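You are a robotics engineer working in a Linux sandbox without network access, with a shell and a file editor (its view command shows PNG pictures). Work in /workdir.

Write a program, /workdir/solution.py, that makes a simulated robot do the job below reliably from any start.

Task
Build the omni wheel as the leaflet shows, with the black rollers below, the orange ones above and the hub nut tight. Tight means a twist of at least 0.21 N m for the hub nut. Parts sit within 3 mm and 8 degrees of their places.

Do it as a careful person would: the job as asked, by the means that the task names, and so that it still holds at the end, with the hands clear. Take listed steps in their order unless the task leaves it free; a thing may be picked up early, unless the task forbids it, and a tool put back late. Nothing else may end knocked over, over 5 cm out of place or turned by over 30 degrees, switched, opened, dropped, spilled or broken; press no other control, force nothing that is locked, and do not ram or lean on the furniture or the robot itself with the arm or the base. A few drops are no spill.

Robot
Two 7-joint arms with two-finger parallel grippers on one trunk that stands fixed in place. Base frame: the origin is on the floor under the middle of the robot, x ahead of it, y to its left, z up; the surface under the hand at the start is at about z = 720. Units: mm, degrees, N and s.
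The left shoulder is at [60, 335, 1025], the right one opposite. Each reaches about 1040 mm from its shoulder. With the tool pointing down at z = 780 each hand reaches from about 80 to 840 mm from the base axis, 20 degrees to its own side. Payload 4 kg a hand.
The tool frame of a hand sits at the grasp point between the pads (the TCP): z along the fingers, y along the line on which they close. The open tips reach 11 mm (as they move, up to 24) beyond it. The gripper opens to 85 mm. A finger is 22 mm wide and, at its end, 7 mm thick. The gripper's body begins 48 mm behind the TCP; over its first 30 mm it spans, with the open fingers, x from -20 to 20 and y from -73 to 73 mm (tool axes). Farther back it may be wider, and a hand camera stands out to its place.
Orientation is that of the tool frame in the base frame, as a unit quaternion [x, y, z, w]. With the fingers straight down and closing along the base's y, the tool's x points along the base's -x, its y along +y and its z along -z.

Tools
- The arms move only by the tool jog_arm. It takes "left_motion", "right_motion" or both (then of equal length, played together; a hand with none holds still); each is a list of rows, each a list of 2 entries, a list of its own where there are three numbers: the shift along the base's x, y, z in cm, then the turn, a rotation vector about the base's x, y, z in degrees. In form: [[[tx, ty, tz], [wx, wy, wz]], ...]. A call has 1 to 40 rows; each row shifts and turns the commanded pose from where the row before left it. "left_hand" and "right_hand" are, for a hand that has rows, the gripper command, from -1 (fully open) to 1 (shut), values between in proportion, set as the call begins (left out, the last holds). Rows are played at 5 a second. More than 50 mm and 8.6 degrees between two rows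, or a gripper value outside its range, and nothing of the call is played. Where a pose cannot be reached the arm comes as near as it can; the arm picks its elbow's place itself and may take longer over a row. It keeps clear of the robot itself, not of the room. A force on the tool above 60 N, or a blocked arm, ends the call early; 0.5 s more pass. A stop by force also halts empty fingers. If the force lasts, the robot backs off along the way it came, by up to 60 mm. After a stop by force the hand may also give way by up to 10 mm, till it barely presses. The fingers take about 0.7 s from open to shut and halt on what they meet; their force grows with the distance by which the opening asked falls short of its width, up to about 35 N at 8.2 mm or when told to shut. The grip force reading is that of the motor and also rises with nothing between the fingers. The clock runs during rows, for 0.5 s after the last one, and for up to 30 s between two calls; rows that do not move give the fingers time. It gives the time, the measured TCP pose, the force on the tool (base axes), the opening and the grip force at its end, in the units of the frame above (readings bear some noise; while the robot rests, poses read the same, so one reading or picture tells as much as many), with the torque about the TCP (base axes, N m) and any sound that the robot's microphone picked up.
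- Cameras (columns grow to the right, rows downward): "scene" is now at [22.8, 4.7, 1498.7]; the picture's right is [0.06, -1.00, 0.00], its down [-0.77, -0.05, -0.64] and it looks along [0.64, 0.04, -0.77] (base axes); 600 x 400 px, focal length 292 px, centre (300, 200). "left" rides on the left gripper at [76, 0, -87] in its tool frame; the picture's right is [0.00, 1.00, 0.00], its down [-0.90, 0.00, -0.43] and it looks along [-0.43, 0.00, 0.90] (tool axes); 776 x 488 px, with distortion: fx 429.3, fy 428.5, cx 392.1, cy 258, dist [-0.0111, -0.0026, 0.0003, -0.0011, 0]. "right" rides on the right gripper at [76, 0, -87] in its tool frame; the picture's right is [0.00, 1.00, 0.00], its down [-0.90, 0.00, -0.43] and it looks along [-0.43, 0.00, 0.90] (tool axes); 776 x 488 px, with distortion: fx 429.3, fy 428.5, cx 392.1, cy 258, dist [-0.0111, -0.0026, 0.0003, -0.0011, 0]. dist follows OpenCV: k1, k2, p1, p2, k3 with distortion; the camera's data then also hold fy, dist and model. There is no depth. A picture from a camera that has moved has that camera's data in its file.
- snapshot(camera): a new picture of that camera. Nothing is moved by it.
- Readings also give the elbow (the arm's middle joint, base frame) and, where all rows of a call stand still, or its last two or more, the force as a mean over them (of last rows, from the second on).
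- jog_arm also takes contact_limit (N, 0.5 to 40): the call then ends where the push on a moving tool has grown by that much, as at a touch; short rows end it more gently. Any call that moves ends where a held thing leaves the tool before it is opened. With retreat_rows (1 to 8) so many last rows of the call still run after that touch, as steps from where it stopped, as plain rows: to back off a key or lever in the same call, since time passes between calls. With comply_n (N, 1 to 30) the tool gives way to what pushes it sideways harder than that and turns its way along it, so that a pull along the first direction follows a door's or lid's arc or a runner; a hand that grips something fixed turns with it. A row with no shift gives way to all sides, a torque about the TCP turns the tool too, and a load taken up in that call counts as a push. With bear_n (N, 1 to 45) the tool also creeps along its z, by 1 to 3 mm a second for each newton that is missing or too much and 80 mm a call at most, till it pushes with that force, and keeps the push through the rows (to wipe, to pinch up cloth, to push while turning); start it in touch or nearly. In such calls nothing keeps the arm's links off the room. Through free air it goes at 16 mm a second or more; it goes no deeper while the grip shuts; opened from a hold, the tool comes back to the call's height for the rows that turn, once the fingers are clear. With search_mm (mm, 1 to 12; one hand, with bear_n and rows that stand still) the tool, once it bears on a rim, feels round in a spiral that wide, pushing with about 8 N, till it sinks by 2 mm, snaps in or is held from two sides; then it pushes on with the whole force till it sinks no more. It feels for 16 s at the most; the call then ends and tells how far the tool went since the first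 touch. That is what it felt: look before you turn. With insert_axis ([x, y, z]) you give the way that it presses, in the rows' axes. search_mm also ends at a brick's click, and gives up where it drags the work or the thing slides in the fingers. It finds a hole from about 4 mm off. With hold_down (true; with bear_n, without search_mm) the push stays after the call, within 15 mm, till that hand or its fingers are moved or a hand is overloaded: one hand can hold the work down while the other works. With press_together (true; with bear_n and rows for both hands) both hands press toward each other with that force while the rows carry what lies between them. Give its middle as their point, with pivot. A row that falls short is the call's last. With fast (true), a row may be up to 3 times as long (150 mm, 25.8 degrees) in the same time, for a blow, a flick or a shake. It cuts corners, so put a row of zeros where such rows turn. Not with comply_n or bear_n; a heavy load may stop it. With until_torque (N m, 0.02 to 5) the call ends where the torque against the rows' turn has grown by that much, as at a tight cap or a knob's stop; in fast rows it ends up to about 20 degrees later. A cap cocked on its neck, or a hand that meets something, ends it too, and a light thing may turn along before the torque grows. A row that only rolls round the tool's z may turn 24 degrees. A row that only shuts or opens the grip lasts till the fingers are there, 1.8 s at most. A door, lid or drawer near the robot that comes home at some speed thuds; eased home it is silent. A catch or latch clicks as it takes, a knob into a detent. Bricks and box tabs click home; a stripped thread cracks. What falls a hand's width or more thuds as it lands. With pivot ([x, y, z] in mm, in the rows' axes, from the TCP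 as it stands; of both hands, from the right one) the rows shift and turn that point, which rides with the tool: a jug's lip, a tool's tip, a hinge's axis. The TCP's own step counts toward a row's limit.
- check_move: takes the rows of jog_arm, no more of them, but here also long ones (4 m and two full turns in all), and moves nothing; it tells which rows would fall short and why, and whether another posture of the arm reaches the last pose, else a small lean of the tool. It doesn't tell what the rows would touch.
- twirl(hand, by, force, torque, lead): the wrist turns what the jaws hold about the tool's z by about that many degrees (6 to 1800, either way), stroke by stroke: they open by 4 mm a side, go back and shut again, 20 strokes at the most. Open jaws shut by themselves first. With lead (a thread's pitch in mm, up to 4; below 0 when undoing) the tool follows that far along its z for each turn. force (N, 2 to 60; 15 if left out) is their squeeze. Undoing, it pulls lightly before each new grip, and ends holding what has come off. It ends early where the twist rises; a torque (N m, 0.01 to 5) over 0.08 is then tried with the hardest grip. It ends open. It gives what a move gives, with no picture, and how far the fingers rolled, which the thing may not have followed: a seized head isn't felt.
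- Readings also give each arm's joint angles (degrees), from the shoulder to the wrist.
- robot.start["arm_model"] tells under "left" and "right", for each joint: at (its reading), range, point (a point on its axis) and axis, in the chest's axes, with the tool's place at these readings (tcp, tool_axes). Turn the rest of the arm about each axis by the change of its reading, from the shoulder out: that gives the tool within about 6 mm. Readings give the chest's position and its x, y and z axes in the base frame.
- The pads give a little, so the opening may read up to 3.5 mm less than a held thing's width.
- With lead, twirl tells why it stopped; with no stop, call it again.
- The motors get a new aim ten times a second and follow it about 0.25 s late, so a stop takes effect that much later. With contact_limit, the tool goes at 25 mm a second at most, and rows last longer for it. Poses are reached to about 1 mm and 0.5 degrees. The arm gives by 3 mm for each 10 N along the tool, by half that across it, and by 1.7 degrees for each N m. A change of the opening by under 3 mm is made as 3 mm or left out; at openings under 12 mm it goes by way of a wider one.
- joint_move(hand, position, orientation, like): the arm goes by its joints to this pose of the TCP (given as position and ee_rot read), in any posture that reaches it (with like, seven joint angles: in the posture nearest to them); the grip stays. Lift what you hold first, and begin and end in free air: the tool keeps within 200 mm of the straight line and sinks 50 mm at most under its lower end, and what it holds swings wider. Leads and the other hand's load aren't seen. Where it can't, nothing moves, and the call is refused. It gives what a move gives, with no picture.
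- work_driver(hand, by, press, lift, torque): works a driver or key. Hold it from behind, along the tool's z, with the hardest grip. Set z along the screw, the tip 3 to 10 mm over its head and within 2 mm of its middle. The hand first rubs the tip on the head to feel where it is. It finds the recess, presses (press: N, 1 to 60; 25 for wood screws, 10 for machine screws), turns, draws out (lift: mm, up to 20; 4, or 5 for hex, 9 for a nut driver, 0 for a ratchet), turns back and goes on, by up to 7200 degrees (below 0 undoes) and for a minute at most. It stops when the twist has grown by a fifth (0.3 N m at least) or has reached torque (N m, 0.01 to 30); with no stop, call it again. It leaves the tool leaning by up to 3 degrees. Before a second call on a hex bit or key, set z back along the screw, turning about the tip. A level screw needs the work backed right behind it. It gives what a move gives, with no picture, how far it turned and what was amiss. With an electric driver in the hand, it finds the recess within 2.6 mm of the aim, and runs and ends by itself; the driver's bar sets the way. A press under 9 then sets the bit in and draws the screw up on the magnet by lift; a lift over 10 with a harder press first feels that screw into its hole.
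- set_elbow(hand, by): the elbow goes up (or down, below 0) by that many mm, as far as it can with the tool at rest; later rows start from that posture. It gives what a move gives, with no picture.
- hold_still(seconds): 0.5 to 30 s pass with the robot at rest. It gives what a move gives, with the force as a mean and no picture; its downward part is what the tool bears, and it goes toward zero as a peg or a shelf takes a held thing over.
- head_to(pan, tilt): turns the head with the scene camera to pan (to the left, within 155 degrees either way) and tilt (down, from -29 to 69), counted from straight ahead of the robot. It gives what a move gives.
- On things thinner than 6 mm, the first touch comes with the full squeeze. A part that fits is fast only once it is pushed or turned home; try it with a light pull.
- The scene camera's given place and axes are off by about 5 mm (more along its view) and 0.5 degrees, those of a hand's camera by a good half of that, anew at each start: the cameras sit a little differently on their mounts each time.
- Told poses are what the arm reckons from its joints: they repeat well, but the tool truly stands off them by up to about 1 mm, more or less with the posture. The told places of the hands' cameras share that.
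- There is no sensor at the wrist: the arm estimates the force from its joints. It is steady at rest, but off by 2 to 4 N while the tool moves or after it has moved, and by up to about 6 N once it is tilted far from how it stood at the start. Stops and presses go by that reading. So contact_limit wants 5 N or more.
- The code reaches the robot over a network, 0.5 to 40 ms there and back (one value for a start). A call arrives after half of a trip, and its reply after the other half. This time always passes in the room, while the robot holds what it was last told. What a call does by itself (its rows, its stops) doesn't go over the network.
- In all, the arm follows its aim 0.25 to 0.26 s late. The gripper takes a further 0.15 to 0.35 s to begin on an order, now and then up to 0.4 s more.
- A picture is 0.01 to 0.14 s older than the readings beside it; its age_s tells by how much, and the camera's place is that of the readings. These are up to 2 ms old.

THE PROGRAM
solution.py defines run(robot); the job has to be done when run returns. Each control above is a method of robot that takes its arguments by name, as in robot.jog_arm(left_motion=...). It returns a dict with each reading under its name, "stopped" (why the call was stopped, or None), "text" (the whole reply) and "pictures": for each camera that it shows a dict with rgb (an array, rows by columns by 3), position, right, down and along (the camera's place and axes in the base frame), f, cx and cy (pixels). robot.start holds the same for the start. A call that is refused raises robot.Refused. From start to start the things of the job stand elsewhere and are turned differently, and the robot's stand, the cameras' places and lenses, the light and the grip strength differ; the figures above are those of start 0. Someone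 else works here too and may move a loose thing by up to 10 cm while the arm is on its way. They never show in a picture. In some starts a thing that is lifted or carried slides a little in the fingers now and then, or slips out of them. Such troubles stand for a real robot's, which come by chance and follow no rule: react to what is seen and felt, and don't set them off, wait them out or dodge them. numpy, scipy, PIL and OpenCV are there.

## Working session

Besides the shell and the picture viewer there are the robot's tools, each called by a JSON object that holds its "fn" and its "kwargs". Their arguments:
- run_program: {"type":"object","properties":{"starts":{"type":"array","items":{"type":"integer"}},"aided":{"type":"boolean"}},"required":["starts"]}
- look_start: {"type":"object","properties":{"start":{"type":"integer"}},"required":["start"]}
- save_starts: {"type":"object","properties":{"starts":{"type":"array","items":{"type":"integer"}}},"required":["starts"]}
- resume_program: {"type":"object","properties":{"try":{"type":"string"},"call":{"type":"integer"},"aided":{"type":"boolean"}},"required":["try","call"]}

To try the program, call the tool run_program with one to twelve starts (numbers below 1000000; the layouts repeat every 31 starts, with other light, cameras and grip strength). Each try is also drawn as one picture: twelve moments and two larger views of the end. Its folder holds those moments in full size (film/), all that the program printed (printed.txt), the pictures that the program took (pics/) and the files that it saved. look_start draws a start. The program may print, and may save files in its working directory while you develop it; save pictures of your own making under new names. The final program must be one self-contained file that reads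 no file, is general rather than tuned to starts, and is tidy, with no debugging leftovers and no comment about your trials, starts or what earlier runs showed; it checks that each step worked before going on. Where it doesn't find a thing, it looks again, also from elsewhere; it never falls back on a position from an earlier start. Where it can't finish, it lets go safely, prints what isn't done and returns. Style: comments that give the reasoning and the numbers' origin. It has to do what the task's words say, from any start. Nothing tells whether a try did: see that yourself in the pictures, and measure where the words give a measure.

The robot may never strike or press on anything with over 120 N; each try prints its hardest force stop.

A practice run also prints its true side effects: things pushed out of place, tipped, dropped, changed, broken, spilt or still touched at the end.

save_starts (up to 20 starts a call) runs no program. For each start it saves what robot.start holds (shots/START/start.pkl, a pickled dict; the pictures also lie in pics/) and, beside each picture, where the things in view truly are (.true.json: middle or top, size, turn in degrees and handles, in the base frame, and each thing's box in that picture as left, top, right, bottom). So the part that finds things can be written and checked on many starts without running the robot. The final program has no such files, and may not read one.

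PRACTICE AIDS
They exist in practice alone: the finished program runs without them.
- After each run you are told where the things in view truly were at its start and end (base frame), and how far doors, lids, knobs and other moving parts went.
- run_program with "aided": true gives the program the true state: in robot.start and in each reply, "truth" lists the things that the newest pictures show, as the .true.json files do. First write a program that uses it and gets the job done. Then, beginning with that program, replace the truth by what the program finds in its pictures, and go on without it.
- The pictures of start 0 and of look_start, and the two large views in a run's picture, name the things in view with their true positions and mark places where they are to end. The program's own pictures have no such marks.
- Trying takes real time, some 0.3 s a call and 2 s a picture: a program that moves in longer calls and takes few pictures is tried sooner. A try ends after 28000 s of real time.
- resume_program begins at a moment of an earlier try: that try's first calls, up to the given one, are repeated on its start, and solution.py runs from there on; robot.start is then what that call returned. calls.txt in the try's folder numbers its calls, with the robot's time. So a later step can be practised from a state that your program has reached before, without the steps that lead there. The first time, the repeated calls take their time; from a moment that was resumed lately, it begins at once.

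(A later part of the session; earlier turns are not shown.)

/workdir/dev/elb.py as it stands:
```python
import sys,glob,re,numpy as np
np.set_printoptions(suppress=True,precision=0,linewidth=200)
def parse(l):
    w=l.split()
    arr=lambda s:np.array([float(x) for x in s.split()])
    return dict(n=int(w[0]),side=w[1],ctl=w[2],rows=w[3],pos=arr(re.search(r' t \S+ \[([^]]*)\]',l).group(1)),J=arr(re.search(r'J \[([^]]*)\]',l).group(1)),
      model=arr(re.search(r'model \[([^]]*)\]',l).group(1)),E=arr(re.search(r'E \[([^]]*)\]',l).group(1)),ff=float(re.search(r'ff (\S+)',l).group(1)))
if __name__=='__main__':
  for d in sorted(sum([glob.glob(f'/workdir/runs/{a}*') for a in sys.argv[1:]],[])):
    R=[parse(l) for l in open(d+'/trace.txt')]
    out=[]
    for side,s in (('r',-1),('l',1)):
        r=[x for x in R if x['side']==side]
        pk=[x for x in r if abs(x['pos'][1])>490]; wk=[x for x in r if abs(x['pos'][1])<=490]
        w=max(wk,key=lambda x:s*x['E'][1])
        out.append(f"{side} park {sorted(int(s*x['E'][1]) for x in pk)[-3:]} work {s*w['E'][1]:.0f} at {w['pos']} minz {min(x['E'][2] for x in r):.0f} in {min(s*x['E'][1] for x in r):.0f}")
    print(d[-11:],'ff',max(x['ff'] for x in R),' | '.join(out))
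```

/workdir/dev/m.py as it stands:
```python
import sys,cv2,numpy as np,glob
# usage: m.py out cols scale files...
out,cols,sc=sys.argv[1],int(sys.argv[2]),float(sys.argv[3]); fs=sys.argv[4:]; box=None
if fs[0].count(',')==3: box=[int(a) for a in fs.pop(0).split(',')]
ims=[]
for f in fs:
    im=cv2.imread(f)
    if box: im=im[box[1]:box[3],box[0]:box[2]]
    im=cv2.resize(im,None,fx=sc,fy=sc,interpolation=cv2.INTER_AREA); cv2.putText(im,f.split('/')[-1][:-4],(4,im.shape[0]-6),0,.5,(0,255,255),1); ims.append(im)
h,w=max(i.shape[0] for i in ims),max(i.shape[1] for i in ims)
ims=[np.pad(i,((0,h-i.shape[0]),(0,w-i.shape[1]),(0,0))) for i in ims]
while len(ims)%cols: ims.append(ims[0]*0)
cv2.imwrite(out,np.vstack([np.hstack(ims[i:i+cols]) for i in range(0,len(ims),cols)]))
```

{"fn": "run_program", "kwargs": {"starts": [9,14,17,16,42,46]}}

```text
start 9: the program ran to its end; ended at 1029 s after 373 calls; force stops 0; side effects: none; picture: runs/024_start9/film.png
truly, at the start (base frame, mm): black roller middle [565.0, 215.0, 750.0], turned -90.0 degrees; black roller middle [565.0, 275.0, 750.0], turned -90.0 degrees; black roller middle [565.0, 335.0, 750.0], turned -90.0 degrees; black roller middle [637.0, 215.0, 750.0], turned -90.0 degrees; black roller middle [637.0, 275.0, 750.0], turned -90.0 degrees; black roller middle [637.0, 335.0, 750.0], turned -90.0 degrees; orange roller middle [565.0, -35.0, 750.0], turned -90.0 degrees; orange roller middle [565.0, -95.0, 750.0], turned -90.0 degrees; orange roller middle [565.0, -155.0, 750.0], turned -90.0 degrees; orange roller middle [637.0, -35.0, 750.0], turned -90.0 degrees; orange roller middle [637.0, -95.0, 750.0], turned -90.0 degrees; orange roller middle [637.0, -155.0, 750.0],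 turned -90.0 degrees; middle plate middle [747.0, 270.0, 752.0], turned -90.0 degrees; cover plate middle [747.0, -90.0, 748.0], turned -90.0 degrees; thrust collar middle [762.0, 138.0, 744.0], turned -90.0 degrees; hub nut middle [762.0, 42.0, 747.0], turned -90.0 degrees
truly, at the end (base frame, mm): black roller middle [676.0, 70.0, 751.0], turned -31.0 degrees; black roller middle [641.0, 51.0, 751.0], turned 89.0 degrees; orange roller middle [621.0, 56.0, 776.0], turned -121.0 degrees; orange roller middle [602.0, 92.0, 776.0], turned 179.0 degrees; orange roller middle [682.0, 90.0, 776.0], turned 178.0 degrees; orange roller middle [623.0, 125.0, 776.0], turned -61.0 degrees; orange roller middle [661.0, 55.0, 776.0], turned -62.0 degrees; orange roller middle [663.0, 125.0, 776.0], turned -122.0 degrees; middle plate middle [642.0, 90.0, 767.0], turned -91.0 degrees; cover plate middle [642.0, 90.0, 788.0], turned -92.0 degrees; thrust collar middle [642.0, 90.0, 800.0], turned -152.0 degrees; hub nut middle [642.0, 90.0, 812.0], turned -54.0 degrees
Trying again: the thrust collar does not go down to its seat.
The wheel is built and its hub nut is tight.

start 14: the program ran to its end; ended at 846 s after 334 calls; force stops 0; side effects: none; picture: runs/024_start14/film.png
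truly, at the start (base frame, mm): black roller middle [565.0, 215.0, 750.0], turned -90.0 degrees; black roller middle [565.0, 275.0, 750.0], turned -90.0 degrees; black roller middle [565.0, 335.0, 750.0], turned -90.0 degrees; black roller middle [637.0, 215.0, 750.0], turned -90.0 degrees; black roller middle [637.0, 275.0, 750.0], turned -90.0 degrees; black roller middle [637.0, 335.0, 750.0], turned -90.0 degrees; orange roller middle [565.0, -35.0, 750.0], turned -90.0 degrees; orange roller middle [565.0, -95.0, 750.0], turned -90.0 degrees; orange roller middle [565.0, -155.0, 750.0], turned -90.0 degrees; orange roller middle [637.0, -35.0, 750.0], turned -90.0 degrees; orange roller middle [637.0, -95.0, 750.0], turned -90.0 degrees; orange roller middle [637.0, -155.0, 750.0], turned -90.0 degrees; middle plate middle [747.0, 270.0, 752.0], turned -90.0 degrees; cover plate middle [747.0, -90.0, 748.0], turned -90.0 degrees; thrust collar middle [762.0, 138.0, 744.0], turned -90.0 degrees; hub nut middle [762.0, 42.0, 747.0], turned -90.0 degrees
truly, at the end (base frame, mm): black roller middle [608.0, 70.0, 751.0], turned 31.0 degrees; black roller middle [642.0, 50.0, 751.0], turned -90.0 degrees; orange roller middle [623.0, 56.0, 776.0], turned -120.0 degrees; orange roller middle [622.0, 125.0, 776.0], turned -60.0 degrees; orange roller middle [662.0, 56.0, 776.0], turned -60.0 degrees; orange roller middle [662.0, 125.0, 776.0], turned -120.0 degrees; orange roller middle [602.0, 90.0, 776.0], turned -179.0 degrees; orange roller middle [682.0, 91.0, 776.0], turned -179.0 degrees; middle plate middle [642.0, 90.0, 767.0], turned -90.0 degrees; cover plate middle [642.0, 90.0, 788.0], turned -89.0 degrees; thrust collar middle [642.0, 90.0, 800.0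], turned -89.0 degrees; hub nut middle [642.0, 90.0, 812.0], turned -54.0 degrees
The wheel is built and its hub nut is tight.

start 17: the program ran to its end; ended at 859 s after 335 calls; force stops 0; side effects: none; picture: runs/024_start17/film.png
truly, at the start (base frame, mm): black roller middle [565.0, 115.0, 750.0], turned -90.0 degrees; black roller middle [565.0, 175.0, 750.0], turned -90.0 degrees; black roller middle [565.0, 235.0, 750.0], turned -90.0 degrees; black roller middle [637.0, 115.0, 750.0], turned -90.0 degrees; black roller middle [637.0, 175.0, 750.0], turned -90.0 degrees; black roller middle [637.0, 235.0, 750.0], turned -90.0 degrees; orange roller middle [565.0, -135.0, 750.0], turned -90.0 degrees; orange roller middle [565.0, -195.0, 750.0], turned -90.0 degrees; orange roller middle [565.0, -255.0, 750.0], turned -90.0 degrees; orange roller middle [637.0, -135.0, 750.0], turned -90.0 degrees; orange roller middle [637.0, -195.0, 750.0], turned -90.0 degrees; orange roller middle [637.0, -255.0, 750.0], turned -90.0 degrees; middle plate middle [747.0, 170.0, 752.0], turned -90.0 degrees; cover plate middle [747.0, -190.0, 748.0], turned -90.0 degrees; thrust collar middle [762.0, 38.0, 744.0], turned -90.0 degrees; hub nut middle [762.0, -58.0, 747.0], turned -90.0 degrees
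truly, at the end (base frame, mm): black roller middle [642.0, -50.0, 751.0], turned -89.0 degrees; black roller middle [608.0, -30.0, 751.0], turned 30.0 degrees; black roller middle [607.0, 10.0, 751.0], turned -30.0 degrees; orange roller middle [661.0, -44.0, 776.0], turned -60.0 degrees; orange roller middle [623.0, 25.0, 776.0], turned -61.0 degrees; orange roller middle [662.0, 24.0, 776.0], turned -120.0 degrees; orange roller middle [602.0, -9.0, 776.0], turned 179.0 degrees; orange roller middle [682.0, -10.0, 776.0], turned 180.0 degrees; orange roller middle [621.0, -44.0, 776.0], turned -120.0 degrees; middle plate middle [642.0, -10.0, 767.0], turned -90.0 degrees; cover plate middle [642.0, -10.0, 788.0], turned -92.0 degrees; thrust collar middle [642.0, -10.0, 800.0], turned -89.0 degrees; hub nut middle [642.0, -10.0, 812.0], turned -48.0 degrees
Trying again: the black roller is no longer where it was.
The wheel is built and its hub nut is tight.

start 16: the program ran to its end; ended at 984 s after 366 calls; force stops 0; side effects: none; picture: runs/024_start16/film.png
truly, at the start (base frame, mm): black roller middle [565.0, 15.0, 750.0], turned -90.0 degrees; black roller middle [565.0, 75.0, 750.0], turned -90.0 degrees; black roller middle [565.0, 135.0, 750.0], turned -90.0 degrees; black roller middle [637.0, 15.0, 750.0], turned -90.0 degrees; black roller middle [637.0, 75.0, 750.0], turned -90.0 degrees; black roller middle [637.0, 135.0, 750.0], turned -90.0 degrees; orange roller middle [565.0, -235.0, 750.0], turned -90.0 degrees; orange roller middle [565.0, -295.0, 750.0], turned -90.0 degrees; orange roller middle [565.0, -355.0, 750.0], turned -90.0 degrees; orange roller middle [637.0, -235.0, 750.0], turned -90.0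 degrees; orange roller middle [637.0, -295.0, 750.0], turned -90.0 degrees; orange roller middle [637.0, -355.0, 750.0], turned -90.0 degrees; middle plate middle [747.0, 70.0, 752.0], turned -90.0 degrees; cover plate middle [747.0, -290.0, 748.0], turned -90.0 degrees; thrust collar middle [762.0, -62.0, 744.0], turned -90.0 degrees; hub nut middle [762.0, -158.0, 747.0], turned -90.0 degrees
truly, at the end (base frame, mm): black roller middle [641.0, -149.0, 751.0], turned -90.0 degrees; black roller middle [676.0, -130.0, 751.0], turned -31.0 degrees; black roller middle [642.0, -70.0, 751.0], turned -90.0 degrees; black roller middle [677.0, -90.0, 751.0], turned -151.0 degrees; black roller middle [607.0, -89.0, 751.0], turned 150.0 degrees; black roller middle [607.0, -129.0, 751.0], turned 29.0 degrees; orange roller middle [602.0, -109.0, 776.0], turned 179.0 degrees; orange roller middle [622.0, -75.0, 776.0], turned -61.0 degrees; orange roller middle [662.0, -76.0, 776.0], turned 59.0 degrees; orange roller middle [681.0, -110.0, 776.0], turned -1.0 degrees; orange roller middle [622.0, -144.0, 776.0], turned -121.0 degrees; orange roller middle [662.0, -144.0, 776.0], turned -61.0 degrees; middle plate middle [642.0, -109.0, 767.0], turned 149.0 degrees; cover plate middle [642.0, -109.0, 788.0], turned -91.0 degrees; thrust collar middle [642.0, -109.0, 800.0], turned -91.0 degrees; hub nut middle [642.0, -109.0, 812.0], turned -114.0 degrees
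Trying again: the black roller is no longer where it was.
The wheel is built and its hub nut is tight.

start 42: the program ran to its end; ended at 915 s after 340 calls; force stops 0; side effects: none; picture: runs/024_start42/film.png
truly, at the start (base frame, mm): black roller middle [515.0, 65.0, 750.0], turned -90.0 degrees; black roller middle [515.0, 125.0, 750.0], turned -90.0 degrees; black roller middle [515.0, 185.0, 750.0], turned -90.0 degrees; black roller middle [587.0, 65.0, 750.0], turned -90.0 degrees; black roller middle [587.0, 125.0, 750.0], turned -90.0 degrees; black roller middle [587.0, 185.0, 750.0], turned -90.0 degrees; orange roller middle [515.0, -185.0, 750.0], turned -90.0 degrees; orange roller middle [515.0, -245.0, 750.0], turned -90.0 degrees; orange roller middle [515.0, -305.0, 750.0], turned -90.0 degrees; orange roller middle [587.0, -185.0, 750.0], turned -90.0 degrees; orange roller middle [587.0, -245.0, 750.0], turned -90.0 degrees; orange roller middle [587.0, -305.0, 750.0], turned -90.0 degrees; middle plate middle [697.0, 120.0, 752.0], turned -90.0 degrees; cover plate middle [697.0, -240.0, 748.0], turned -90.0 degrees; thrust collar middle [712.0, -12.0, 744.0], turned -90.0 degrees; hub nut middle [712.0, -108.0, 747.0], turned -90.0 degrees
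truly, at the end (base frame, mm): black roller middle [592.0, -100.0, 751.0], turned -90.0 degrees; black roller middle [557.0, -79.0, 751.0], turned 30.0 degrees; black roller middle [558.0, -39.0, 751.0], turned 150.0 degrees; orange roller middle [612.0, -95.0, 776.0], turned -61.0 degrees; orange roller middle [573.0, -25.0, 776.0], turned -61.0 degrees; orange roller middle [613.0, -26.0, 776.0], turned 59.0 degrees; orange roller middle [632.0, -60.0, 776.0], turned -180.0 degrees; orange roller middle [552.0, -59.0, 776.0], turned 179.0 degrees; orange roller middle [572.0, -94.0, 776.0], turned -121.0 degrees; middle plate middle [592.0, -60.0, 767.0], turned -91.0 degrees; cover plate middle [592.0, -60.0, 788.0], turned -91.0 degrees; thrust collar middle [592.0, -60.0, 800.0], turned -91.0 degrees; hub nut middle [592.0, -60.0, 812.0], turned -113.0 degrees
Trying again: the left arm does not reach [588. -67. 877.] (too far).
Trying again: the orange roller slipped out of the fingers.
Trying again: the orange roller is no longer where it was.
The wheel is built and its hub nut is tight.

start 46: the program ran to its end; ended at 874 s after 344 calls; force stops 0; side effects: none; picture: runs/024_start46/film.png
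truly, at the start (base frame, mm): black roller middle [515.0, 15.0, 750.0], turned -90.0 degrees; black roller middle [515.0, 75.0, 750.0], turned -90.0 degrees; black roller middle [515.0, 135.0, 750.0], turned -90.0 degrees; black roller middle [587.0, 15.0, 750.0], turned -90.0 degrees; black roller middle [587.0, 75.0, 750.0], turned -90.0 degrees; black roller middle [587.0, 135.0, 750.0], turned -90.0 degrees; orange roller middle [515.0, -235.0, 750.0], turned -90.0 degrees; orange roller middle [515.0, -295.0, 750.0], turned -90.0 degrees; orange roller middle [515.0, -355.0, 750.0], turned -90.0 degrees; orange roller middle [587.0, -235.0, 750.0], turned -90.0 degrees; orange roller middle [587.0, -295.0, 750.0], turned -90.0 degrees; orange roller middle [587.0, -355.0, 750.0], turned -90.0 degrees; middle plate middle [697.0, 70.0, 752.0], turned -90.0 degrees; cover plate middle [697.0, -290.0, 748.0], turned -90.0 degrees; thrust collar middle [712.0, -62.0, 744.0], turned -90.0 degrees; hub nut middle [712.0, -158.0, 747.0], turned -90.0 degrees
truly, at the end (base frame, mm): black roller middle [557.0, -90.0, 751.0], turned 151.0 degrees; black roller middle [626.0, -90.0, 751.0], turned -149.0 degrees; black roller middle [592.0, -71.0, 751.0], turned -89.0 degrees; orange roller middle [632.0, -109.0, 776.0], turned -179.0 degrees; orange roller middle [552.0, -110.0, 776.0], turned 180.0 degrees; orange roller middle [612.0, -75.0, 776.0], turned 61.0 degrees; orange roller middle [572.0, -76.0, 776.0], turned -59.0 degrees; orange roller middle [572.0, -144.0, 776.0], turned -119.0 degrees; orange roller middle [613.0, -144.0, 776.0], turned -59.0 degrees; middle plate middle [592.0, -110.0, 767.0], turned -89.0 degrees; cover plate middle [592.0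, -110.0, 788.0], turned -89.0 degrees; thrust collar middle [592.0, -110.0, 800.0], turned -88.0 degrees; hub nut middle [592.0, -110.0, 812.0], turned -112.0 degrees
The wheel is built and its hub nut is tight.
```

```bash
cd /workdir && python3 dev/elb.py 024; ls runs/024_start9 | head -30; grep -n "collar" runs/024_start9/log.txt | head -40; grep -n -B14 -A8 "TROUBLE" runs/024_start9/log.txt
```

```text
024_start14 ff 41.5 r park [] work 370 at [ 444. -328.  965.] minz 1090 in -43 | l park [] work 497 at [602.  97. 816.] minz 1127 in -33
024_start16 ff 22.4 r park [] work 503 at [ 676. -137.  789.] minz 1134 in -45 | l park [] work 369 at [582. -61. 814.] minz 1078 in -23
024_start17 ff 29.5 r park [] work 472 at [ 513. -323.  977.] minz 1128 in -52 | l park [] work 405 at [601.  -5. 815.] minz 1140 in -52
024_start42 ff 29.7 r park [] work 574 at [ 644. -306.  770.] minz 1138 in -49 | l park [] work 367 at [551. -55. 855.] minz 1152 in -64
024_start46 ff 29.6 r park [] work 607 at [ 587. -358.  770.] minz 1107 in -45 | l park [] work 379 at [479. 267. 975.] minz 1131 in -43
/024_start9 ff 21.6 r park [] work 399 at [ 410. -299.  927.] minz 1093 in -42 | l park [] work 495 at [599.  95. 815.] minz 1138 in -57
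calls.txt
film
film.png
log.txt
pics
printed.txt
solution.py
state0.pkl
state104.pkl
state113.pkl
state132.pkl
state150.pkl
state166.pkl
state183.pkl
state198.pkl
state213.pkl
state226.pkl
state249.pkl
state272.pkl
state294.pkl
state324.pkl
state333.pkl
state34.pkl
state351.pkl
state52.pkl
state71.pkl
state91.pkl
trace.txt
v014_notice1.jpg
v014_notice1.pkl
172:[272] pick thrust collar left 0.03 [761.72 139.8  739.71   0.    -0.     0.55] None
181:[294] TROUBLE the thrust collar does not go down to its seat
186:[303] pick thrust collar left 0.08 [555.39 150.07 739.19  -0.    -0.01  21.81] None
197:[324]    shaft thrust collar [ 0.16 -0.05 56.57 -0.41  0.22 -0.02] 0.92 0.84
167-[261] wheel [641.69  90.92 739.57   0.01  -0.05  -0.35] 0.71
168-[267] entered -0.49 [ 0.35 -0.01 -5.49] [1.9 0.6 1.3]
169-[268] lowered 0.91 [2.9 0.7 4.3]
170-[272] wheel [642.03  90.56 740.04  -0.04  -0.34  -0.6 ] 0.66
171-[272]    shaft cover plate [-0.05 -0.   39.73  0.09  0.38  0.07] 0.83 0.97
172-[272] pick thrust collar left 0.03 [761.72 139.8  739.71   0.    -0.     0.55] None
173-[280] seen [761.68 138.54 739.19   0.     0.01  -0.13] 0.79
174-[283] gripped 31.9 [ 0.15 -0.88 -0.91  0.11  0.06 -0.09]
175-[283] carry [1.07 0.33 0.07]
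176-[286] held [ 0.02 -0.19  0.12 -0.03 -0.07 -0.49] 0.8
177-[286] wheel [641.67  90.75 739.45   0.01   0.02  -0.72] 0.81
178-[289] held [ 0.01  0.08  0.04 -0.02 -0.12 -5.97] 0.75
179-[289] wheel [641.78  90.6  739.41   0.12  -0.06  -0.66] 0.82
180-[292] entered 1.83 [-0.34 -0.09 -3.17] [ 1.4 -0.3  4.3]
181:[294] TROUBLE the thrust collar does not go down to its seat
182-[294] put down 0.45 [556.37 151.54 739.88   0.     0.   -44.54]
183-[294] carry [1.14]
184-[303] wheel [642.81  90.68 739.71  -0.06  -0.25  -0.88] 0.76
185-[303] wheel [640.69  89.29 739.86  -0.04   0.43  -0.73] 0.76
186-[303] pick thrust collar left 0.08 [555.39 150.07 739.19  -0.    -0.01  21.81] None
187-[305] seen [556.74 151.36 738.68   0.03  -0.01  17.68] 0.67
188-[308] gripped 31.9 [ 0.91  1.17 -1.23  0.15 -0.1  -0.06]
189-[308] carry [1.1 0.1 0.1]
```

```bash
cd /workdir && grep -n -B8 -A5 "TROUBLE" runs/024_start42/log.txt | head -80; cat src/p9_debug.py
```

```text
59-[95]    slot 330 [-0.25  0.2   0.04 -0.   -0.12  0.1 ] 0.7 1.0
60-[95] pick black roller left 0.43 [516.04  65.13 749.64  -0.    -0.01  -0.38] 270
61-[98] seen [515.3   64.26 750.59   0.    -0.     1.33] 0.69
62-[101] gripped 18.9 [ 0.08  0.34  0.9  -0.08  0.35  0.12]
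63-[101] carry [1.44 0.45 0.46]
64-[104] held [ 0.05 -0.19  0.    0.   -0.62 -0.75] 0.69
65-[104] wheel [591.59 -60.41 740.24  -0.22   0.19   0.62] 0.74
66-[106] lowered -0.11 [-0.15  0.26 -0.31] [ 0.1 -2.9  2.4]
67:[110] TROUBLE the left arm does not reach [588. -67. 877.] (too far)
68-[119] wheel [593.21 -61.08 740.59  -0.14  -0.11   0.49] 0.74
69-[119] wheel [592.04 -59.72 740.44   0.18  -0.01   0.25] 0.77
70-[119]    slot 30 [-0.39  0.16 -0.28 -0.    0.27  0.55] 0.85 1.0
71-[119]    slot 90 [-0.    0.49  0.55  0.    0.33 -0.25] 0.79 0.99
72-[119]    slot 150 [-0.07  0.33 -0.1  -0.01  4.15 -1.87] 0.79 0.99
--
84-[134] entered 0.7 [-0.32  0.05 -4.3 ] [-0.6 -1.3 -1.1]
85-[135] lowered 0.9 [-0.8 -0.4  0. ]
86-[139] wheel [593.28 -60.65 740.16   0.11  -0.13   0.63] 0.81
87-[139]    shaft middle plate [ 0.04 -0.37 14.89 -0.16 -0.12 -0.03] 0.84 0.91
88-[139] pick orange roller left 0.36 [ 514.81 -184.71  749.48    0.     -0.03    1.19] 0
89-[141] seen [ 514.69 -186.27  750.76   -0.     -0.04    1.56] 0.76
90-[144] gripped 18.4 [ 0.51  0.58 -0.65  0.12  0.21  0.04]
91-[144] carry [1.51 0.51 0.53]
92:[146] TROUBLE the orange roller slipped out of the fingers
93-[148] pick orange roller left 0.36 [ 586.68 -185.61  749.38   -0.      0.      0.38] 0
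94-[150] seen [ 586.68 -185.78  750.55   -0.     -0.02    1.39] 0.76
95-[153] gripped 18.9 [ 0.04 -0.52 -0.25  0.01  0.09  0.2 ]
96-[153] carry [1.49 0.49 0.52]
97-[155] held [ 0.29 -0.    0.22 -0.   -0.89 -0.04] 0.71
--
142-[233] wheel [591.92 -59.86 739.84   0.06   0.22  -0.36] 0.63
143-[233]    slot 0 [-0.05 -0.28  0.05 -0.   -0.45  0.61] 0.68 0.96
144-[233]    slot 60 [ 0.05 -0.38  0.06  0.   -0.32  1.86] 0.71 0.95
145-[233]    slot 120 [-0.07  0.33  0.07  0.   -0.48  0.39] 0.78 0.96
146-[233]    slot 180 [-0.18  0.18  0.07  0.    2.01 -1.8 ] 0.79 0.95
147-[233]    slot 300 [ 0.02 -0.42  0.02 -0.    0.18 -0.14] 0.84 0.95
148-[233] pick orange roller right 0.3 [ 586.87 -305.76  749.42    0.      0.      0.28] None
149-[235] seen [ 585.06 -311.17  749.41    0.01   -0.01   85.52] 0.0
150:[235] TROUBLE the orange roller is no longer where it was
151-[237] pick orange roller right 0.11 [ 644.81 -301.    749.37    0.01   -0.01   71.4 ] 240
152-[240] seen [ 645.   -300.7   750.63    0.02   -0.02   70.81] 0.68
153-[243] gripped 18.9 [-0.26  0.39  0.36  0.14  0.02  0.12]
154-[243] carry [1.48 0.31 0.8 ]
155-[247] held [-0.12  0.06 -0.41 -0.    0.52 -0.52] 0.67


# DEBUG helpers
np.set_printoptions(suppress=True, linewidth=200, precision=2)
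COUNT = [0, 0]
def six(T): return np.r_[T[:3, 3], Rotation.from_matrix(T[:3, :3]).as_rotvec(degrees=True)]
def log(*a):
    with open("log.txt", "a") as f: print(f"[{COUNT[1]}]", *[round(float(x), 2) if isinstance(x, (float, np.floating)) else x for x in a], file=f)
def trace(arm, control, arguments, reply):
    COUNT[1] += 1
    with open("trace.txt", "a") as f:
        m = arguments.get(arm.side + "_motion")
        extra = {k: v for k, v in arguments.items() if not k.endswith("_motion")}
        print(COUNT[1], arm.side[0], control, len(m) if m else "", extra, "t", reply.get("time"), arm.read("position"), "F", arm.read("wrist_force"), "M", arm.read("moment"),
              "o", arm.opening, "ff", arm.read("finger_force"), "J", arm.read("joint angles").round().astype(int), "model", np.round(arm.posture(arm.tool)).astype(int), "E", arm.read("elbow").round().astype(int), (reply.get("stopped") or "")[:90],
              reply.get("fingers rolled", ""), {k: v for k, v in reply.items() if "sound" in k or "hear" in k} or "", file=f)
def show(v, groups, label, screens=()):
    import pickle
    COUNT[0] += 1
    name = f"v{COUNT[1]:03d}_{label}" + ("" if label not in ("notice", "located") else str(COUNT[0]))
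    uvs = [v.project(v.visible_edges(g, [s for s in screens if not any(s[0] is b[0] and np.allclose(s[1], b[1], atol=2) for b in g)])[0]) for g in groups]
    im = v.rgb.astype(float); im = (255 * np.clip(im / np.percentile(im, 99.5), 0, 1) ** .75).astype(np.uint8)
    im = cv2.resize(im, None, fx=2, fy=2, interpolation=cv2.INTER_CUBIC)
    for uv, col in zip(uvs, [(255, 0, 0), (255, 255, 0), (0, 255, 255), (255, 0, 255)] * 9):
        for p in (uv + .5) * 2 - .5: cv2.circle(im, (int(round(p[0])), int(round(p[1]))), 1, col, -1)
    cv2.putText(im, name, (4, 18), 0, 0.6, (255, 255, 0), 1)
    cv2.imwrite(name + ".jpg", im[:, :, ::-1], [cv2.IMWRITE_JPEG_QUALITY, 80])
    ok, png = cv2.imencode(".png", v.rgb)
    pickle.dump(dict(png=png, frame=v.frame, focal=v.focal, centre=v.centre, dist=v.dist, tool=v.tool, opening=v.opening,
                     groups=[[f for s, f in g] for g in groups]), open(name + ".pkl", "wb"))
KINDS = {k.name: k for k in (*PITCHES, BASE_PLATE)}
def pack(v):
    if isinstance(v, Thing): return ("THING", v.kind.name, v.frame, v.share)
    if isinstance(v, (Wheel, Bench)): return ("OBJ", type(v).__name__, pack(vars(v)), 0)
    if isinstance(v, list): return [pack(x) for x in v]
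    if isinstance(v, dict): return {k: pack(x) for k, x in v.items()}
    return v
def unpack(v):
    if isinstance(v, tuple) and len(v) == 4 and isinstance(v[0], str):
        if v[0] == "THING": return Thing(KINDS[v[1]], v[2], v[3])
        if v[0] == "OBJ":
            o = object.__new__(globals()[v[1]]); vars(o).update(unpack(v[2])); return o
    if isinstance(v, list): return [unpack(x) for x in v]
    if isinstance(v, dict): return {k: unpack(x) for k, x in v.items()}
    return v
def checkpoint(job):
    import pickle
    d = dict(job={k: pack(v) for k, v in vars(job).items() if k not in ("robot", "arms")},
             arms=[{k: pack(v) for k, v in vars(a).items() if k not in ("robot", "readings")} for a in job.arms],
             readings={k: v for k, v in job.arms[0].readings.items() if k not in ("pictures", "truth")})
    pickle.dump(d, open(f"state{COUNT[1]}.pkl", "wb"))
def restore(robot, run, call):
    import pickle, glob
    d = pickle.load(open(glob.glob(f"/workdir/runs/{run}*/state{call}.pkl")[0], "rb"))
    job = Job.__new__(Job); job.robot = robot; job.arms = []
    vars(job).update({k: unpack(v) for k, v in d["job"].items()})
    readings = dict(d["readings"]); readings.update(robot.start)
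    for a in d["arms"]:
        arm = Arm.__new__(Arm); arm.robot, arm.readings = robot, readings
        vars(arm).update({k: unpack(v) for k, v in a.items()}); job.arms.append(arm)
    COUNT[1] = call
    return job
```

```bash
cd /workdir && sed -n 283,296p runs/024_start9/trace.txt | cut -c1-330; echo; sed -n 102,114p runs/024_start42/trace.txt | cut -c1-330; python3 dev/m.py /tmp/a.png 2 0.6 runs/024_start9/v286_hover.jpg runs/024_start9/v289_hover.jpg
```

```text
283 l jog_arm 1 {'left_hand': 0.9929411764705882} t 585.0 [761.  141.5 765.8] F [ 1.8 -1.2  2.5] M [ 0.22  0.11 -0.01] o 31.9 ff 20.9 J [-11  72 -49  58  36  47  36] model [641  -8  43 -59] E [ 450  417 1157]   
284 l set_elbow  {'hand': 'left', 'by': 200} t 587.6 [761.  141.6 765.8] F [0.9 0.4 2.5] M [ 0.04 -0.05 -0.05] o 31.9 ff 20.4 J [  2  64 -11  59 -14  44  64] model [641  -8  43 -59] E [ 437  323 1211]   
285 l jog_arm 14 {} t 590.9 [640.6  93.7 849.1] F [ 1.4 -0.6 -2. ] M [0.18 0.03 0.1 ] o 31.9 ff 21.0 J [  6  44 -13  86 -16  34  59] model [542  -5  33 -50] E [ 352  306 1327]   
286 l snapshot  {'camera': 'left'} t None [640.6  93.7 849.1] F [ 1.4 -0.6 -2. ] M [0.18 0.03 0.1 ] o 31.9 ff 21.0 J [  6  44 -13  86 -16  34  59] model [542  -5  33 -50] E [ 352  306 1327]   
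287 l jog_arm 4 {} t 592.8 [640.7  93.5 843.7] F [ 0.9 -1.7  0.3] M [ 0.44 -0.04  0.06] o 31.9 ff 20.6 J [  6  45 -13  86 -16  33  59] model [540  -5  32 -49] E [ 354  305 1325]   
288 l jog_arm 6 {'contact_limit': 7} t 594.5 [640.8  93.2 829.9] F [ 1.2 -0.4 -0.3] M [0.23 0.08 0.15] o 31.9 ff 20.4 J [  6  46 -13  87 -16  31  60] model [538  -6  30 -50] E [ 361  306 1318]   
289 l snapshot  {'camera': 'left'} t None [640.8  93.2 829.9] F [ 1.2 -0.4 -0.3] M [0.23 0.08 0.15] o 31.9 ff 20.4 J [  6  46 -13  87 -16  31  60] model [538  -6  30 -50] E [ 361  306 1318]   
290 l jog_arm 5 {} t 596.6 [640.1  93.2 829.4] F [ 0.5 -0.9 -0.2] M [ 0.23 -0.04  0.16] o 31.9 ff 20.7 J [  8  45 -11  89 -18  28  55] model [528  -2  27 -41] E [ 354  295 1324]   
291 l jog_arm 2 {} t 597.5 [640.1  93.2 829.3] F [ 0.4 -0.8 -0.3] M [ 0.21 -0.05  0.16] o 31.9 ff 20.7 J [  8  45 -11  89 -18  28  55] model [528  -2  27 -41] E [ 354  295 1324]   
292 l jog_arm 10 {'contact_limit': 7} t 600.0 [639.7  92.8 824.3] F [ 1.4 -0.3  4.3] M [0.22 0.28 0.06] o 31.9 ff 20.8 J [  8  45 -11  90 -18  27  55] model [527  -2  26 -41] E [ 356  295 1321]   
293 l jog_arm 1 {'contact_limit': 7} t 600.7 [639.7  92.8 824.3] F [1.  0.  5.9] M [0.23 0.31 0.05] o 31.9 ff 21.2 J [  8  45 -11  90 -18  27  55] model [527  -2  26 -41] E [ 356  295 1321]   
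294 l jog_arm 1 {'contact_limit': 12} t 601.5 [639.6  92.7 824.3] F [ 0.1 -0.9  6.5] M [0.39 0.34 0.1 ] o 31.9 ff 20.6 J [  8  45 -10  90 -18  26  54] model [525  -1  25 -39] E [ 355  291 1323]   
295 l jog_arm 18 {} t 605.7 [557.4 154.3 776. ] F [ 1.5 -0.2  0.4] M [0.13 0.15 0.  ] o 31.9 ff 20.8 J [-10  53 -25  91  -8  41  97] model [ 519  -15   41 -103] E [ 387  393 1282]   
296 l jog_arm 9 {'contact_limit': 7} t 608.0 [557.  154.2 765.9] F [ 2.2 -2.7  1.5] M [0.45 0.2  0.  ] o 31.9 ff 20.8 J [-10  54 -25  91  -7  39  98] model [ 518  -16   40 -103] E [ 391  394 1276]   

102 l set_elbow  {'hand': 'left', 'by': 200} t 218.5 [510.3  64.1 771.1] F [-0.5 -1.  -1.2] M [ 0.17 -0.21 -0.26] o 18.4 ff 28.3 J [ 54  44  14 118 -69 -15  24] model [393 103  38 139] E [ 239   96 1325]   
103 l jog_arm 19 {} t 223.0 [ 588.5 -102.9  791.3] F [-1.2 -1.9  0.7] M [0.31 0.03 0.03] o 18.4 ff 28.3 J [  51   57   -3   74 -130  -44   94] model [593  63  52  92] E [ 288   61 1255]   
104 l snapshot  {'camera': 'left'} t None [ 588.5 -102.9  791.3] F [-1.2 -1.9  0.7] M [0.31 0.03 0.03] o 18.4 ff 28.3 J [  51   57   -3   74 -130  -44   94] model [593  63  52  92] E [ 288   61 1255]   
105 l jog_arm 5 {} t 224.9 [ 587.  -102.8  784.5] F [-0.2 -2.1 -0.2] M [ 0.4  -0.06  0.04] o 18.4 ff 28.7 J [  51   58   -3   74 -130  -44   93] model [595  63  52  93] E [ 288   57 1250]   
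106 l jog_arm 9 {'contact_limit': 7} t 227.2 [ 587.  -102.5  774.8] F [ 0.1 -2.9  2.4] M [0.32 0.21 0.18] o 18.4 ff 28.8 J [  51   58   -2   74 -130  -43   92] model [594  64  51  94] E [ 289   54 1245]   
107 l jog_arm 1 {'left_hand': 0.4423529411764706} t 228.3 [ 587.  -102.4  775. ] F [ 0.2 -2.2  2.3] M [0.32 0.23 0.17] o 24.0 ff 0.1 J [  51   58   -3   74 -130  -44   92] model [594  64  51  94] E [ 290   54 1245]   
108 l jog_arm 8 {} t 230.4 [ 587.2 -102.3  855.3] F [ 0.3  0.1 -1.9] M [ 0.17 -0.22 -0.16] o 24.0 ff 0.0 J [  50   52   -6   72 -133  -51   99] model [601  57  57  86] E [ 278   83 1286]   
109 l jog_arm 32 {'left_hand': -1.0} t 238.2 [586.7 -85.6 866.7] F [ 0.3 -0.6 -0.5] M [ 0.1  0.  -0.2] o 85.3 ff 0.0 J [  40   50   -9   65 -155  -56  -84] model [624  34  58 -91] E [ 310  125 1294]   
110 l jog_arm 28 {} t 241.7 [588.2 -77.  871.5] F [ 0.4 -1.3 -1.6] M [ 0.06  0.02 -0.02] o 85.3 ff 0.2 J [  40   51    1   60 -175  -60 -176] model [641  23  63   6] E [ 312  122 1290]   
111 l jog_arm 8 {} t 243.8 [587.7 -76.4 968.2] F [-0.4 -1.5 -2.6] M [ 0.21 -0.14 -0.39] o 85.3 ff 0.2 J [  40   47    0   50 -174  -74 -175] model [670  21  76   2] E [ 299  137 1313]   
112 l joint_move  {'hand': 'left', 'position': [439.7, 134.8, 1059.0], 'orientation': [-0.001, 1.0, -0.001, 0.0], 'like': [8.9, 18.2, -25.3, 84.1, 7.7, 79.4, 145.4]} t 260.6 [ 440.1  134.7 1058.9] F [ 0.5 -1.4 -0.4] M [ 0.13  0.09 -0.29] o 85.3 ff 0.1 J [  9  18 -25  84   8  79 145] model [ 549   12   80 -140] E [ 189  316 1425]
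113 l jog_arm 13 {'left_hand': -1.0} t 263.8 [567.2 -63.6 934.6] F [ 2.5  0.8 -0.5] M [-0.13  0.53 -0.28] o 85.3 ff 0.1 J [ 31  50 -21  53  20  77 132] model [ 662   18   77 -133] E [ 338  170 1297]   
114 l snapshot  {'camera': 'left'} t None [567.2 -63.6 934.6] F [ 2.5  0.8 -0.5] M [-0.13  0.53 -0.28] o 85.3 ff 0.1 J [ 31  50 -21  53  20  77 132] model [ 662   18   77 -133] E [ 338  170 1297]   
```

View /tmp/a.png

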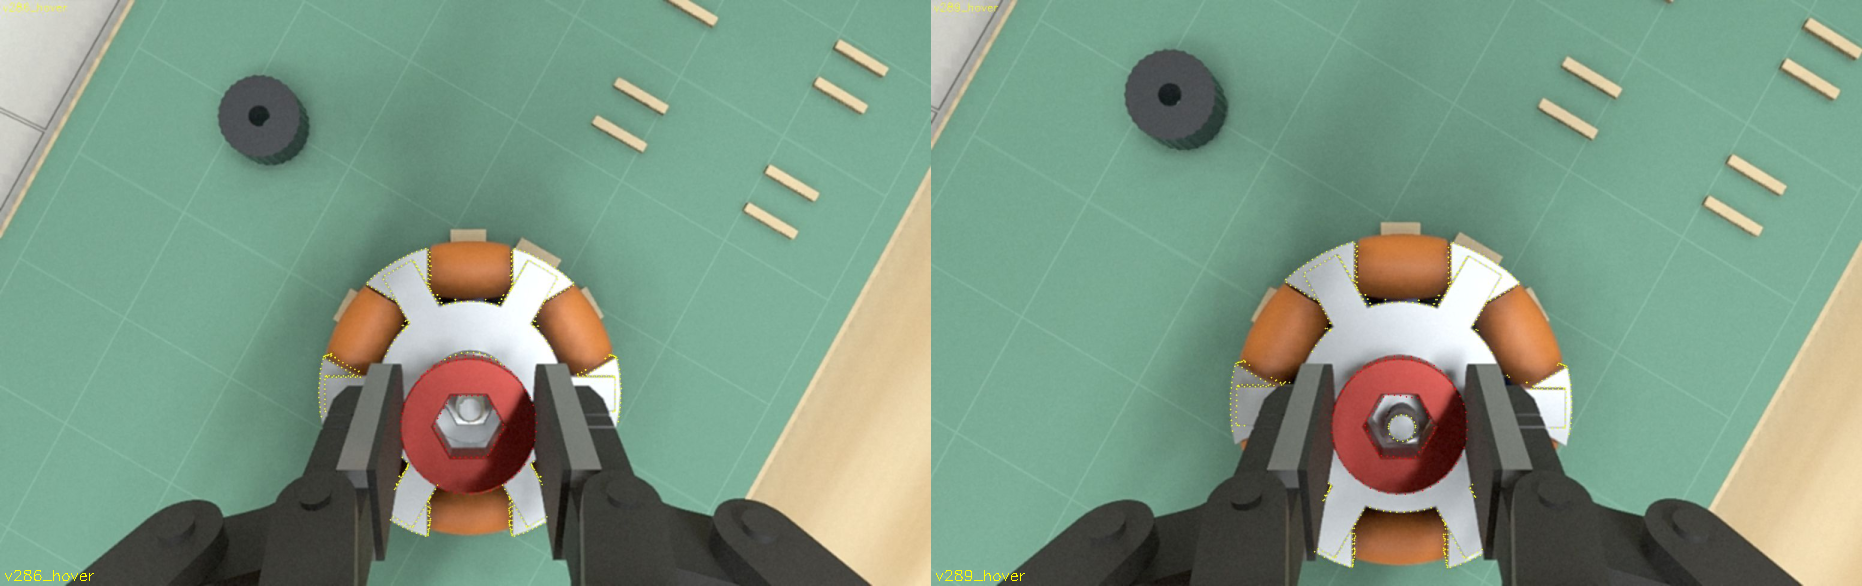

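```bash
cd /workdir && sed -n 92,103p runs/024_start42/trace.txt | cut -c1-330; for r in runs/01[89]* runs/020* runs/024*; do [ -f $r/log.txt ] && awk -v r=$r '/ pick /{k=$3} / held /{if(k!="black" && k!="orange" && k!="hub") printf "%s %s %s\n", r, k, $0}' $r/log.txt; done | tr -d '[]' | awk '{key=$1" "$2; if(key!=last){printf "\n%s: ", key; last=key}; printf "%s(%s)  ", $10, $11}'
```

```text
92 l jog_arm 1 {'left_hand': 0.4305882352941177} t 195.7 [558.1 -34.  773.2] F [ 2.9 -2.1 -0.3] M [ 0.43  0.38 -0.29] o 24.3 ff 0.1 J [  9  60 -21  76 -22  45 118] model [ 581  -26   46 -120] E [ 418  277 1239]   
93 l jog_arm 8 {} t 197.8 [558.4 -34.2 855.1] F [ 1.1 -1.6 -0.8] M [ 0.22  0.24 -0.39] o 24.3 ff 0.0 J [ 10  52 -20  75 -23  53 114] model [ 588  -23   53 -113] E [ 386  278 1285]   
94 l jog_arm 14 {'left_hand': -1.0} t 202.5 [579.6 -59.7 877.8] F [ 1.2  0.4 -0.6] M [ 0.08  0.35 -0.03] o 85.3 ff 0.0 J [ 38  54  -3  53   8  72 108] model [ 662   20   74 -101] E [ 331  127 1275]   
95 l snapshot  {'camera': 'left'} t None [579.6 -59.7 877.8] F [ 1.2  0.4 -0.6] M [ 0.08  0.35 -0.03] o 85.3 ff 0.0 J [ 38  54  -3  53   8  72 108] model [ 662   20   74 -101] E [ 331  127 1275]   
96 l jog_arm 26 {'left_hand': 0.3294117647058824} t 209.6 [513.8  59.7 856.1] F [ 1.3 -2.1 -0.9] M [ 0.32  0.01 -0.16] o 28.9 ff 0.0 J [ 72  38  43 116 -23  10 -13] model [410  80  37 106] E [ 145   84 1356]   
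97 l jog_arm 6 {} t 211.3 [510.2  64.6 799.6] F [ 0.  -1.8  1.6] M [0.33 0.13 0.23] o 28.9 ff 0.1 J [ 66  43  33 119 -28  -2 -17] model [392  97  36 131] E [ 184   70 1331]   
98 l snapshot  {'camera': 'left'} t None [510.2  64.6 799.6] F [ 0.  -1.8  1.6] M [0.33 0.13 0.23] o 28.9 ff 0.1 J [ 66  43  33 119 -28  -2 -17] model [392  97  36 131] E [ 184   70 1331]   
99 l jog_arm 4 {} t 212.9 [509.9  63.9 790.8] F [ 0.8 -0.3  0.9] M [0.05 0.14 0.02] o 28.9 ff 0.0 J [ 67  45  34 119 -30  -2 -18] model [393  99  38 135] E [ 182   57 1321]   
100 l jog_arm 8 {'contact_limit': 7} t 215.1 [510.2  63.9 771. ] F [ 0.6 -1.4  0.2] M [ 0.26 -0.21 -0.09] o 28.9 ff 0.1 J [ 65  47  30 119 -30  -6 -19] model [393 103  38 139] E [ 197   52 1309]   
101 l jog_arm 1 {'left_hand': 0.9929411764705882} t 216.2 [510.2  63.8 771. ] F [ 0.8 -1.5 -0.2] M [ 0.28 -0.21 -0.06] o 18.9 ff 28.8 J [ 65  47  30 119 -30  -6 -19] model [392 103  38 139] E [ 197   52 1309]   
102 l set_elbow  {'hand': 'left', 'by': 200} t 218.5 [510.3  64.1 771.1] F [-0.5 -1.  -1.2] M [ 0.17 -0.21 -0.26] o 18.4 ff 28.3 J [ 54  44  14 118 -69 -15  24] model [393 103  38 139] E [ 239   96 1325]   
103 l jog_arm 19 {} t 223.0 [ 588.5 -102.9  791.3] F [-1.2 -1.9  0.7] M [0.31 0.03 0.03] o 18.4 ff 28.3 J [  51   57   -3   74 -130  -44   94] model [593  63  52  92] E [ 288   61 1255]   

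runs/018_start1 middle: -0.07(0.81)  -0.01(0.82)  
runs/018_start1 cover: -0.03(0.85)  -0.02(0.84)  
runs/018_start1 thrust: 0.28(0.78)  0.23(0.76)  -4.36(0.81)  
runs/018_start4 middle: -0.03(0.68)  0.01(0.69)  
runs/018_start4 cover: -0.3(0.9)  -0.01(0.92)  
runs/018_start4 thrust: 3.88(0.76)  1.01(0.85)  
runs/019_start0 middle: 0.04(0.76)  -0.01(0.76)  
runs/019_start0 cover: -1.44(0.85)  0.01(0.89)  
runs/019_start0 thrust: -0.41(0.84)  -0.68(0.72)  
runs/019_start2 middle: 0.05(0.69)  0.01(0.7)  
runs/019_start2 cover: -0.27(0.85)  -0.04(0.86)  
runs/019_start2 thrust: -1.67(0.78)  -1.29(0.73)  
runs/019_start3 middle: -0.03(0.74)  -0.01(0.75)  
runs/019_start3 cover: -0.86(0.86)  0.02(0.88)  
runs/019_start3 thrust: 2.61(0.8)  0.91(0.8)  
runs/019_start5 middle: -0.12(0.79)  -0.(0.8)  
runs/019_start5 cover: -0.01(0.74)  0.(0.76)  
runs/019_start5 thrust: -3.87(0.85)  1.37(0.81)  
runs/019_start6 middle: 0.(0.8)  -0.01(0.8)  
runs/019_start6 cover: -1.03(0.88)  -0.01(0.88)  
runs/019_start6 thrust: 4.77(0.84)  -0.83(0.79)  
runs/019_start7 middle: 0.1(0.75)  -0.(0.75)  
runs/019_start7 cover: 0.6(0.81)  0.02(0.85)  
runs/019_start7 thrust: 0.72(0.76)  0.18(0.81)  
runs/020_start10 middle: -0.03(0.78)  -0.(0.8)  
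runs/020_start10 cover: 0.64(0.88)  0.03(0.9)  
runs/020_start10 thrust: 0.33(0.85)  -1.2(0.83)  
runs/020_start11 middle: 0.04(0.76)  0.01(0.78)  
runs/020_start11 cover: -0.03(0.82)  -0.07(0.84)  
runs/020_start11 thrust: 1.5(0.7)  2.85(0.74)  
runs/020_start12 middle: 0.03(0.81)  0.(0.82)  
runs/020_start12 cover: 2.(0.88)  0.01(0.88)  
runs/020_start12 thrust: -0.53(0.78)  -2.65(0.83)  
runs/020_start13 middle: -0.04(0.75)  0.01(0.76)  
runs/020_start13 cover: -0.58(0.86)  -0.06(0.88)  
runs/020_start13 thrust: 0.16(0.72)  2.4(0.72)  
runs/020_start14 middle: 0.04(0.74)  -0.02(0.74)  
runs/020_start14 cover: 0.02(0.83)  0.03(0.85)  
runs/020_start14 thrust: -0.27(0.82)  -1.72(0.82)  
runs/020_start15 middle: -0.04(0.77)  -0.(0.79)  
runs/020_start15 cover: 0.07(0.87)  0.03(0.86)  
runs/020_start15 thrust: 0.58(0.9)  -0.4(0.8)  
runs/020_start16 middle: 4.93(0.76)  -0.(0.78)  
runs/020_start16 cover: 0.01(0.82)  0.05(0.85)  -0.03(0.83)  0.03(0.85)  
runs/020_start16 thrust: 0.88(0.82)  -1.44(0.78)  
runs/020_start17 middle: -0.19(0.77)  -4.35(0.78)  
runs/020_start17 cover: -0.25(0.86)  -0.03(0.87)  
runs/020_start17 thrust: 0.67(0.78)  1.62(0.84)  
runs/020_start18 middle: -0.02(0.75)  -0.02(0.76)  
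runs/020_start18 cover: -0.12(0.86)  -0.03(0.86)  
runs/020_start18 thrust: 1.06(0.76)  -0.63(0.77)  
runs/020_start19 middle: -0.12(0.7)  -0.02(0.7)  
runs/020_start19 cover: 1.14(0.88)  0.05(0.9)  
runs/020_start19 thrust: 1.81(0.85)  -2.33(0.8)  
runs/020_start8 middle: 0.04(0.78)  0.(0.76)  
runs/020_start8 cover: 0.(0.89)  -0.04(0.89)  
runs/020_start8 thrust: -0.36(0.88)  1.44(0.78)  
runs/024_start14 middle: 0.02(0.74)  -0.01(0.75)  
runs/024_start14 cover: 0.23(0.84)  0.03(0.84)  
runs/024_start14 thrust: -1.7(0.8)  -0.15(0.83)  
runs/024_start16 middle: 0.06(0.76)  -0.02(0.77)  
runs/024_start16 cover: 0.14(0.84)  0.(0.86)  
runs/024_start16 thrust: -1.33(0.81)  1.82(0.93)  
runs/024_start17 middle: -0.08(0.78)  0.01(0.79)  
runs/024_start17 cover: -0.36(0.87)  0.01(0.89)  
runs/024_start17 thrust: -0.43(0.76)  -0.07(0.83)  
runs/024_start42 middle: 0.09(0.79)  -0.(0.79)  
runs/024_start42 cover: 0.05(0.74)  -0.09(0.78)  
runs/024_start42 thrust: -0.11(0.81)  -0.74(0.7)  
runs/024_start46 middle: -0.04(0.79)  0.(0.8)  
runs/024_start46 cover: -0.02(0.83)  0.07(0.88)  
runs/024_start46 thrust: 0.87(0.85)  -3.81(0.78)  
runs/024_start9 middle: -0.09(0.76)  -0.01(0.78)  
runs/024_start9 cover: -0.05(0.81)  0.04(0.84)  
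runs/024_start9 thrust: -0.49(0.8)  -5.97(0.75)  4.32(0.76)  0.44(0.75)  
```

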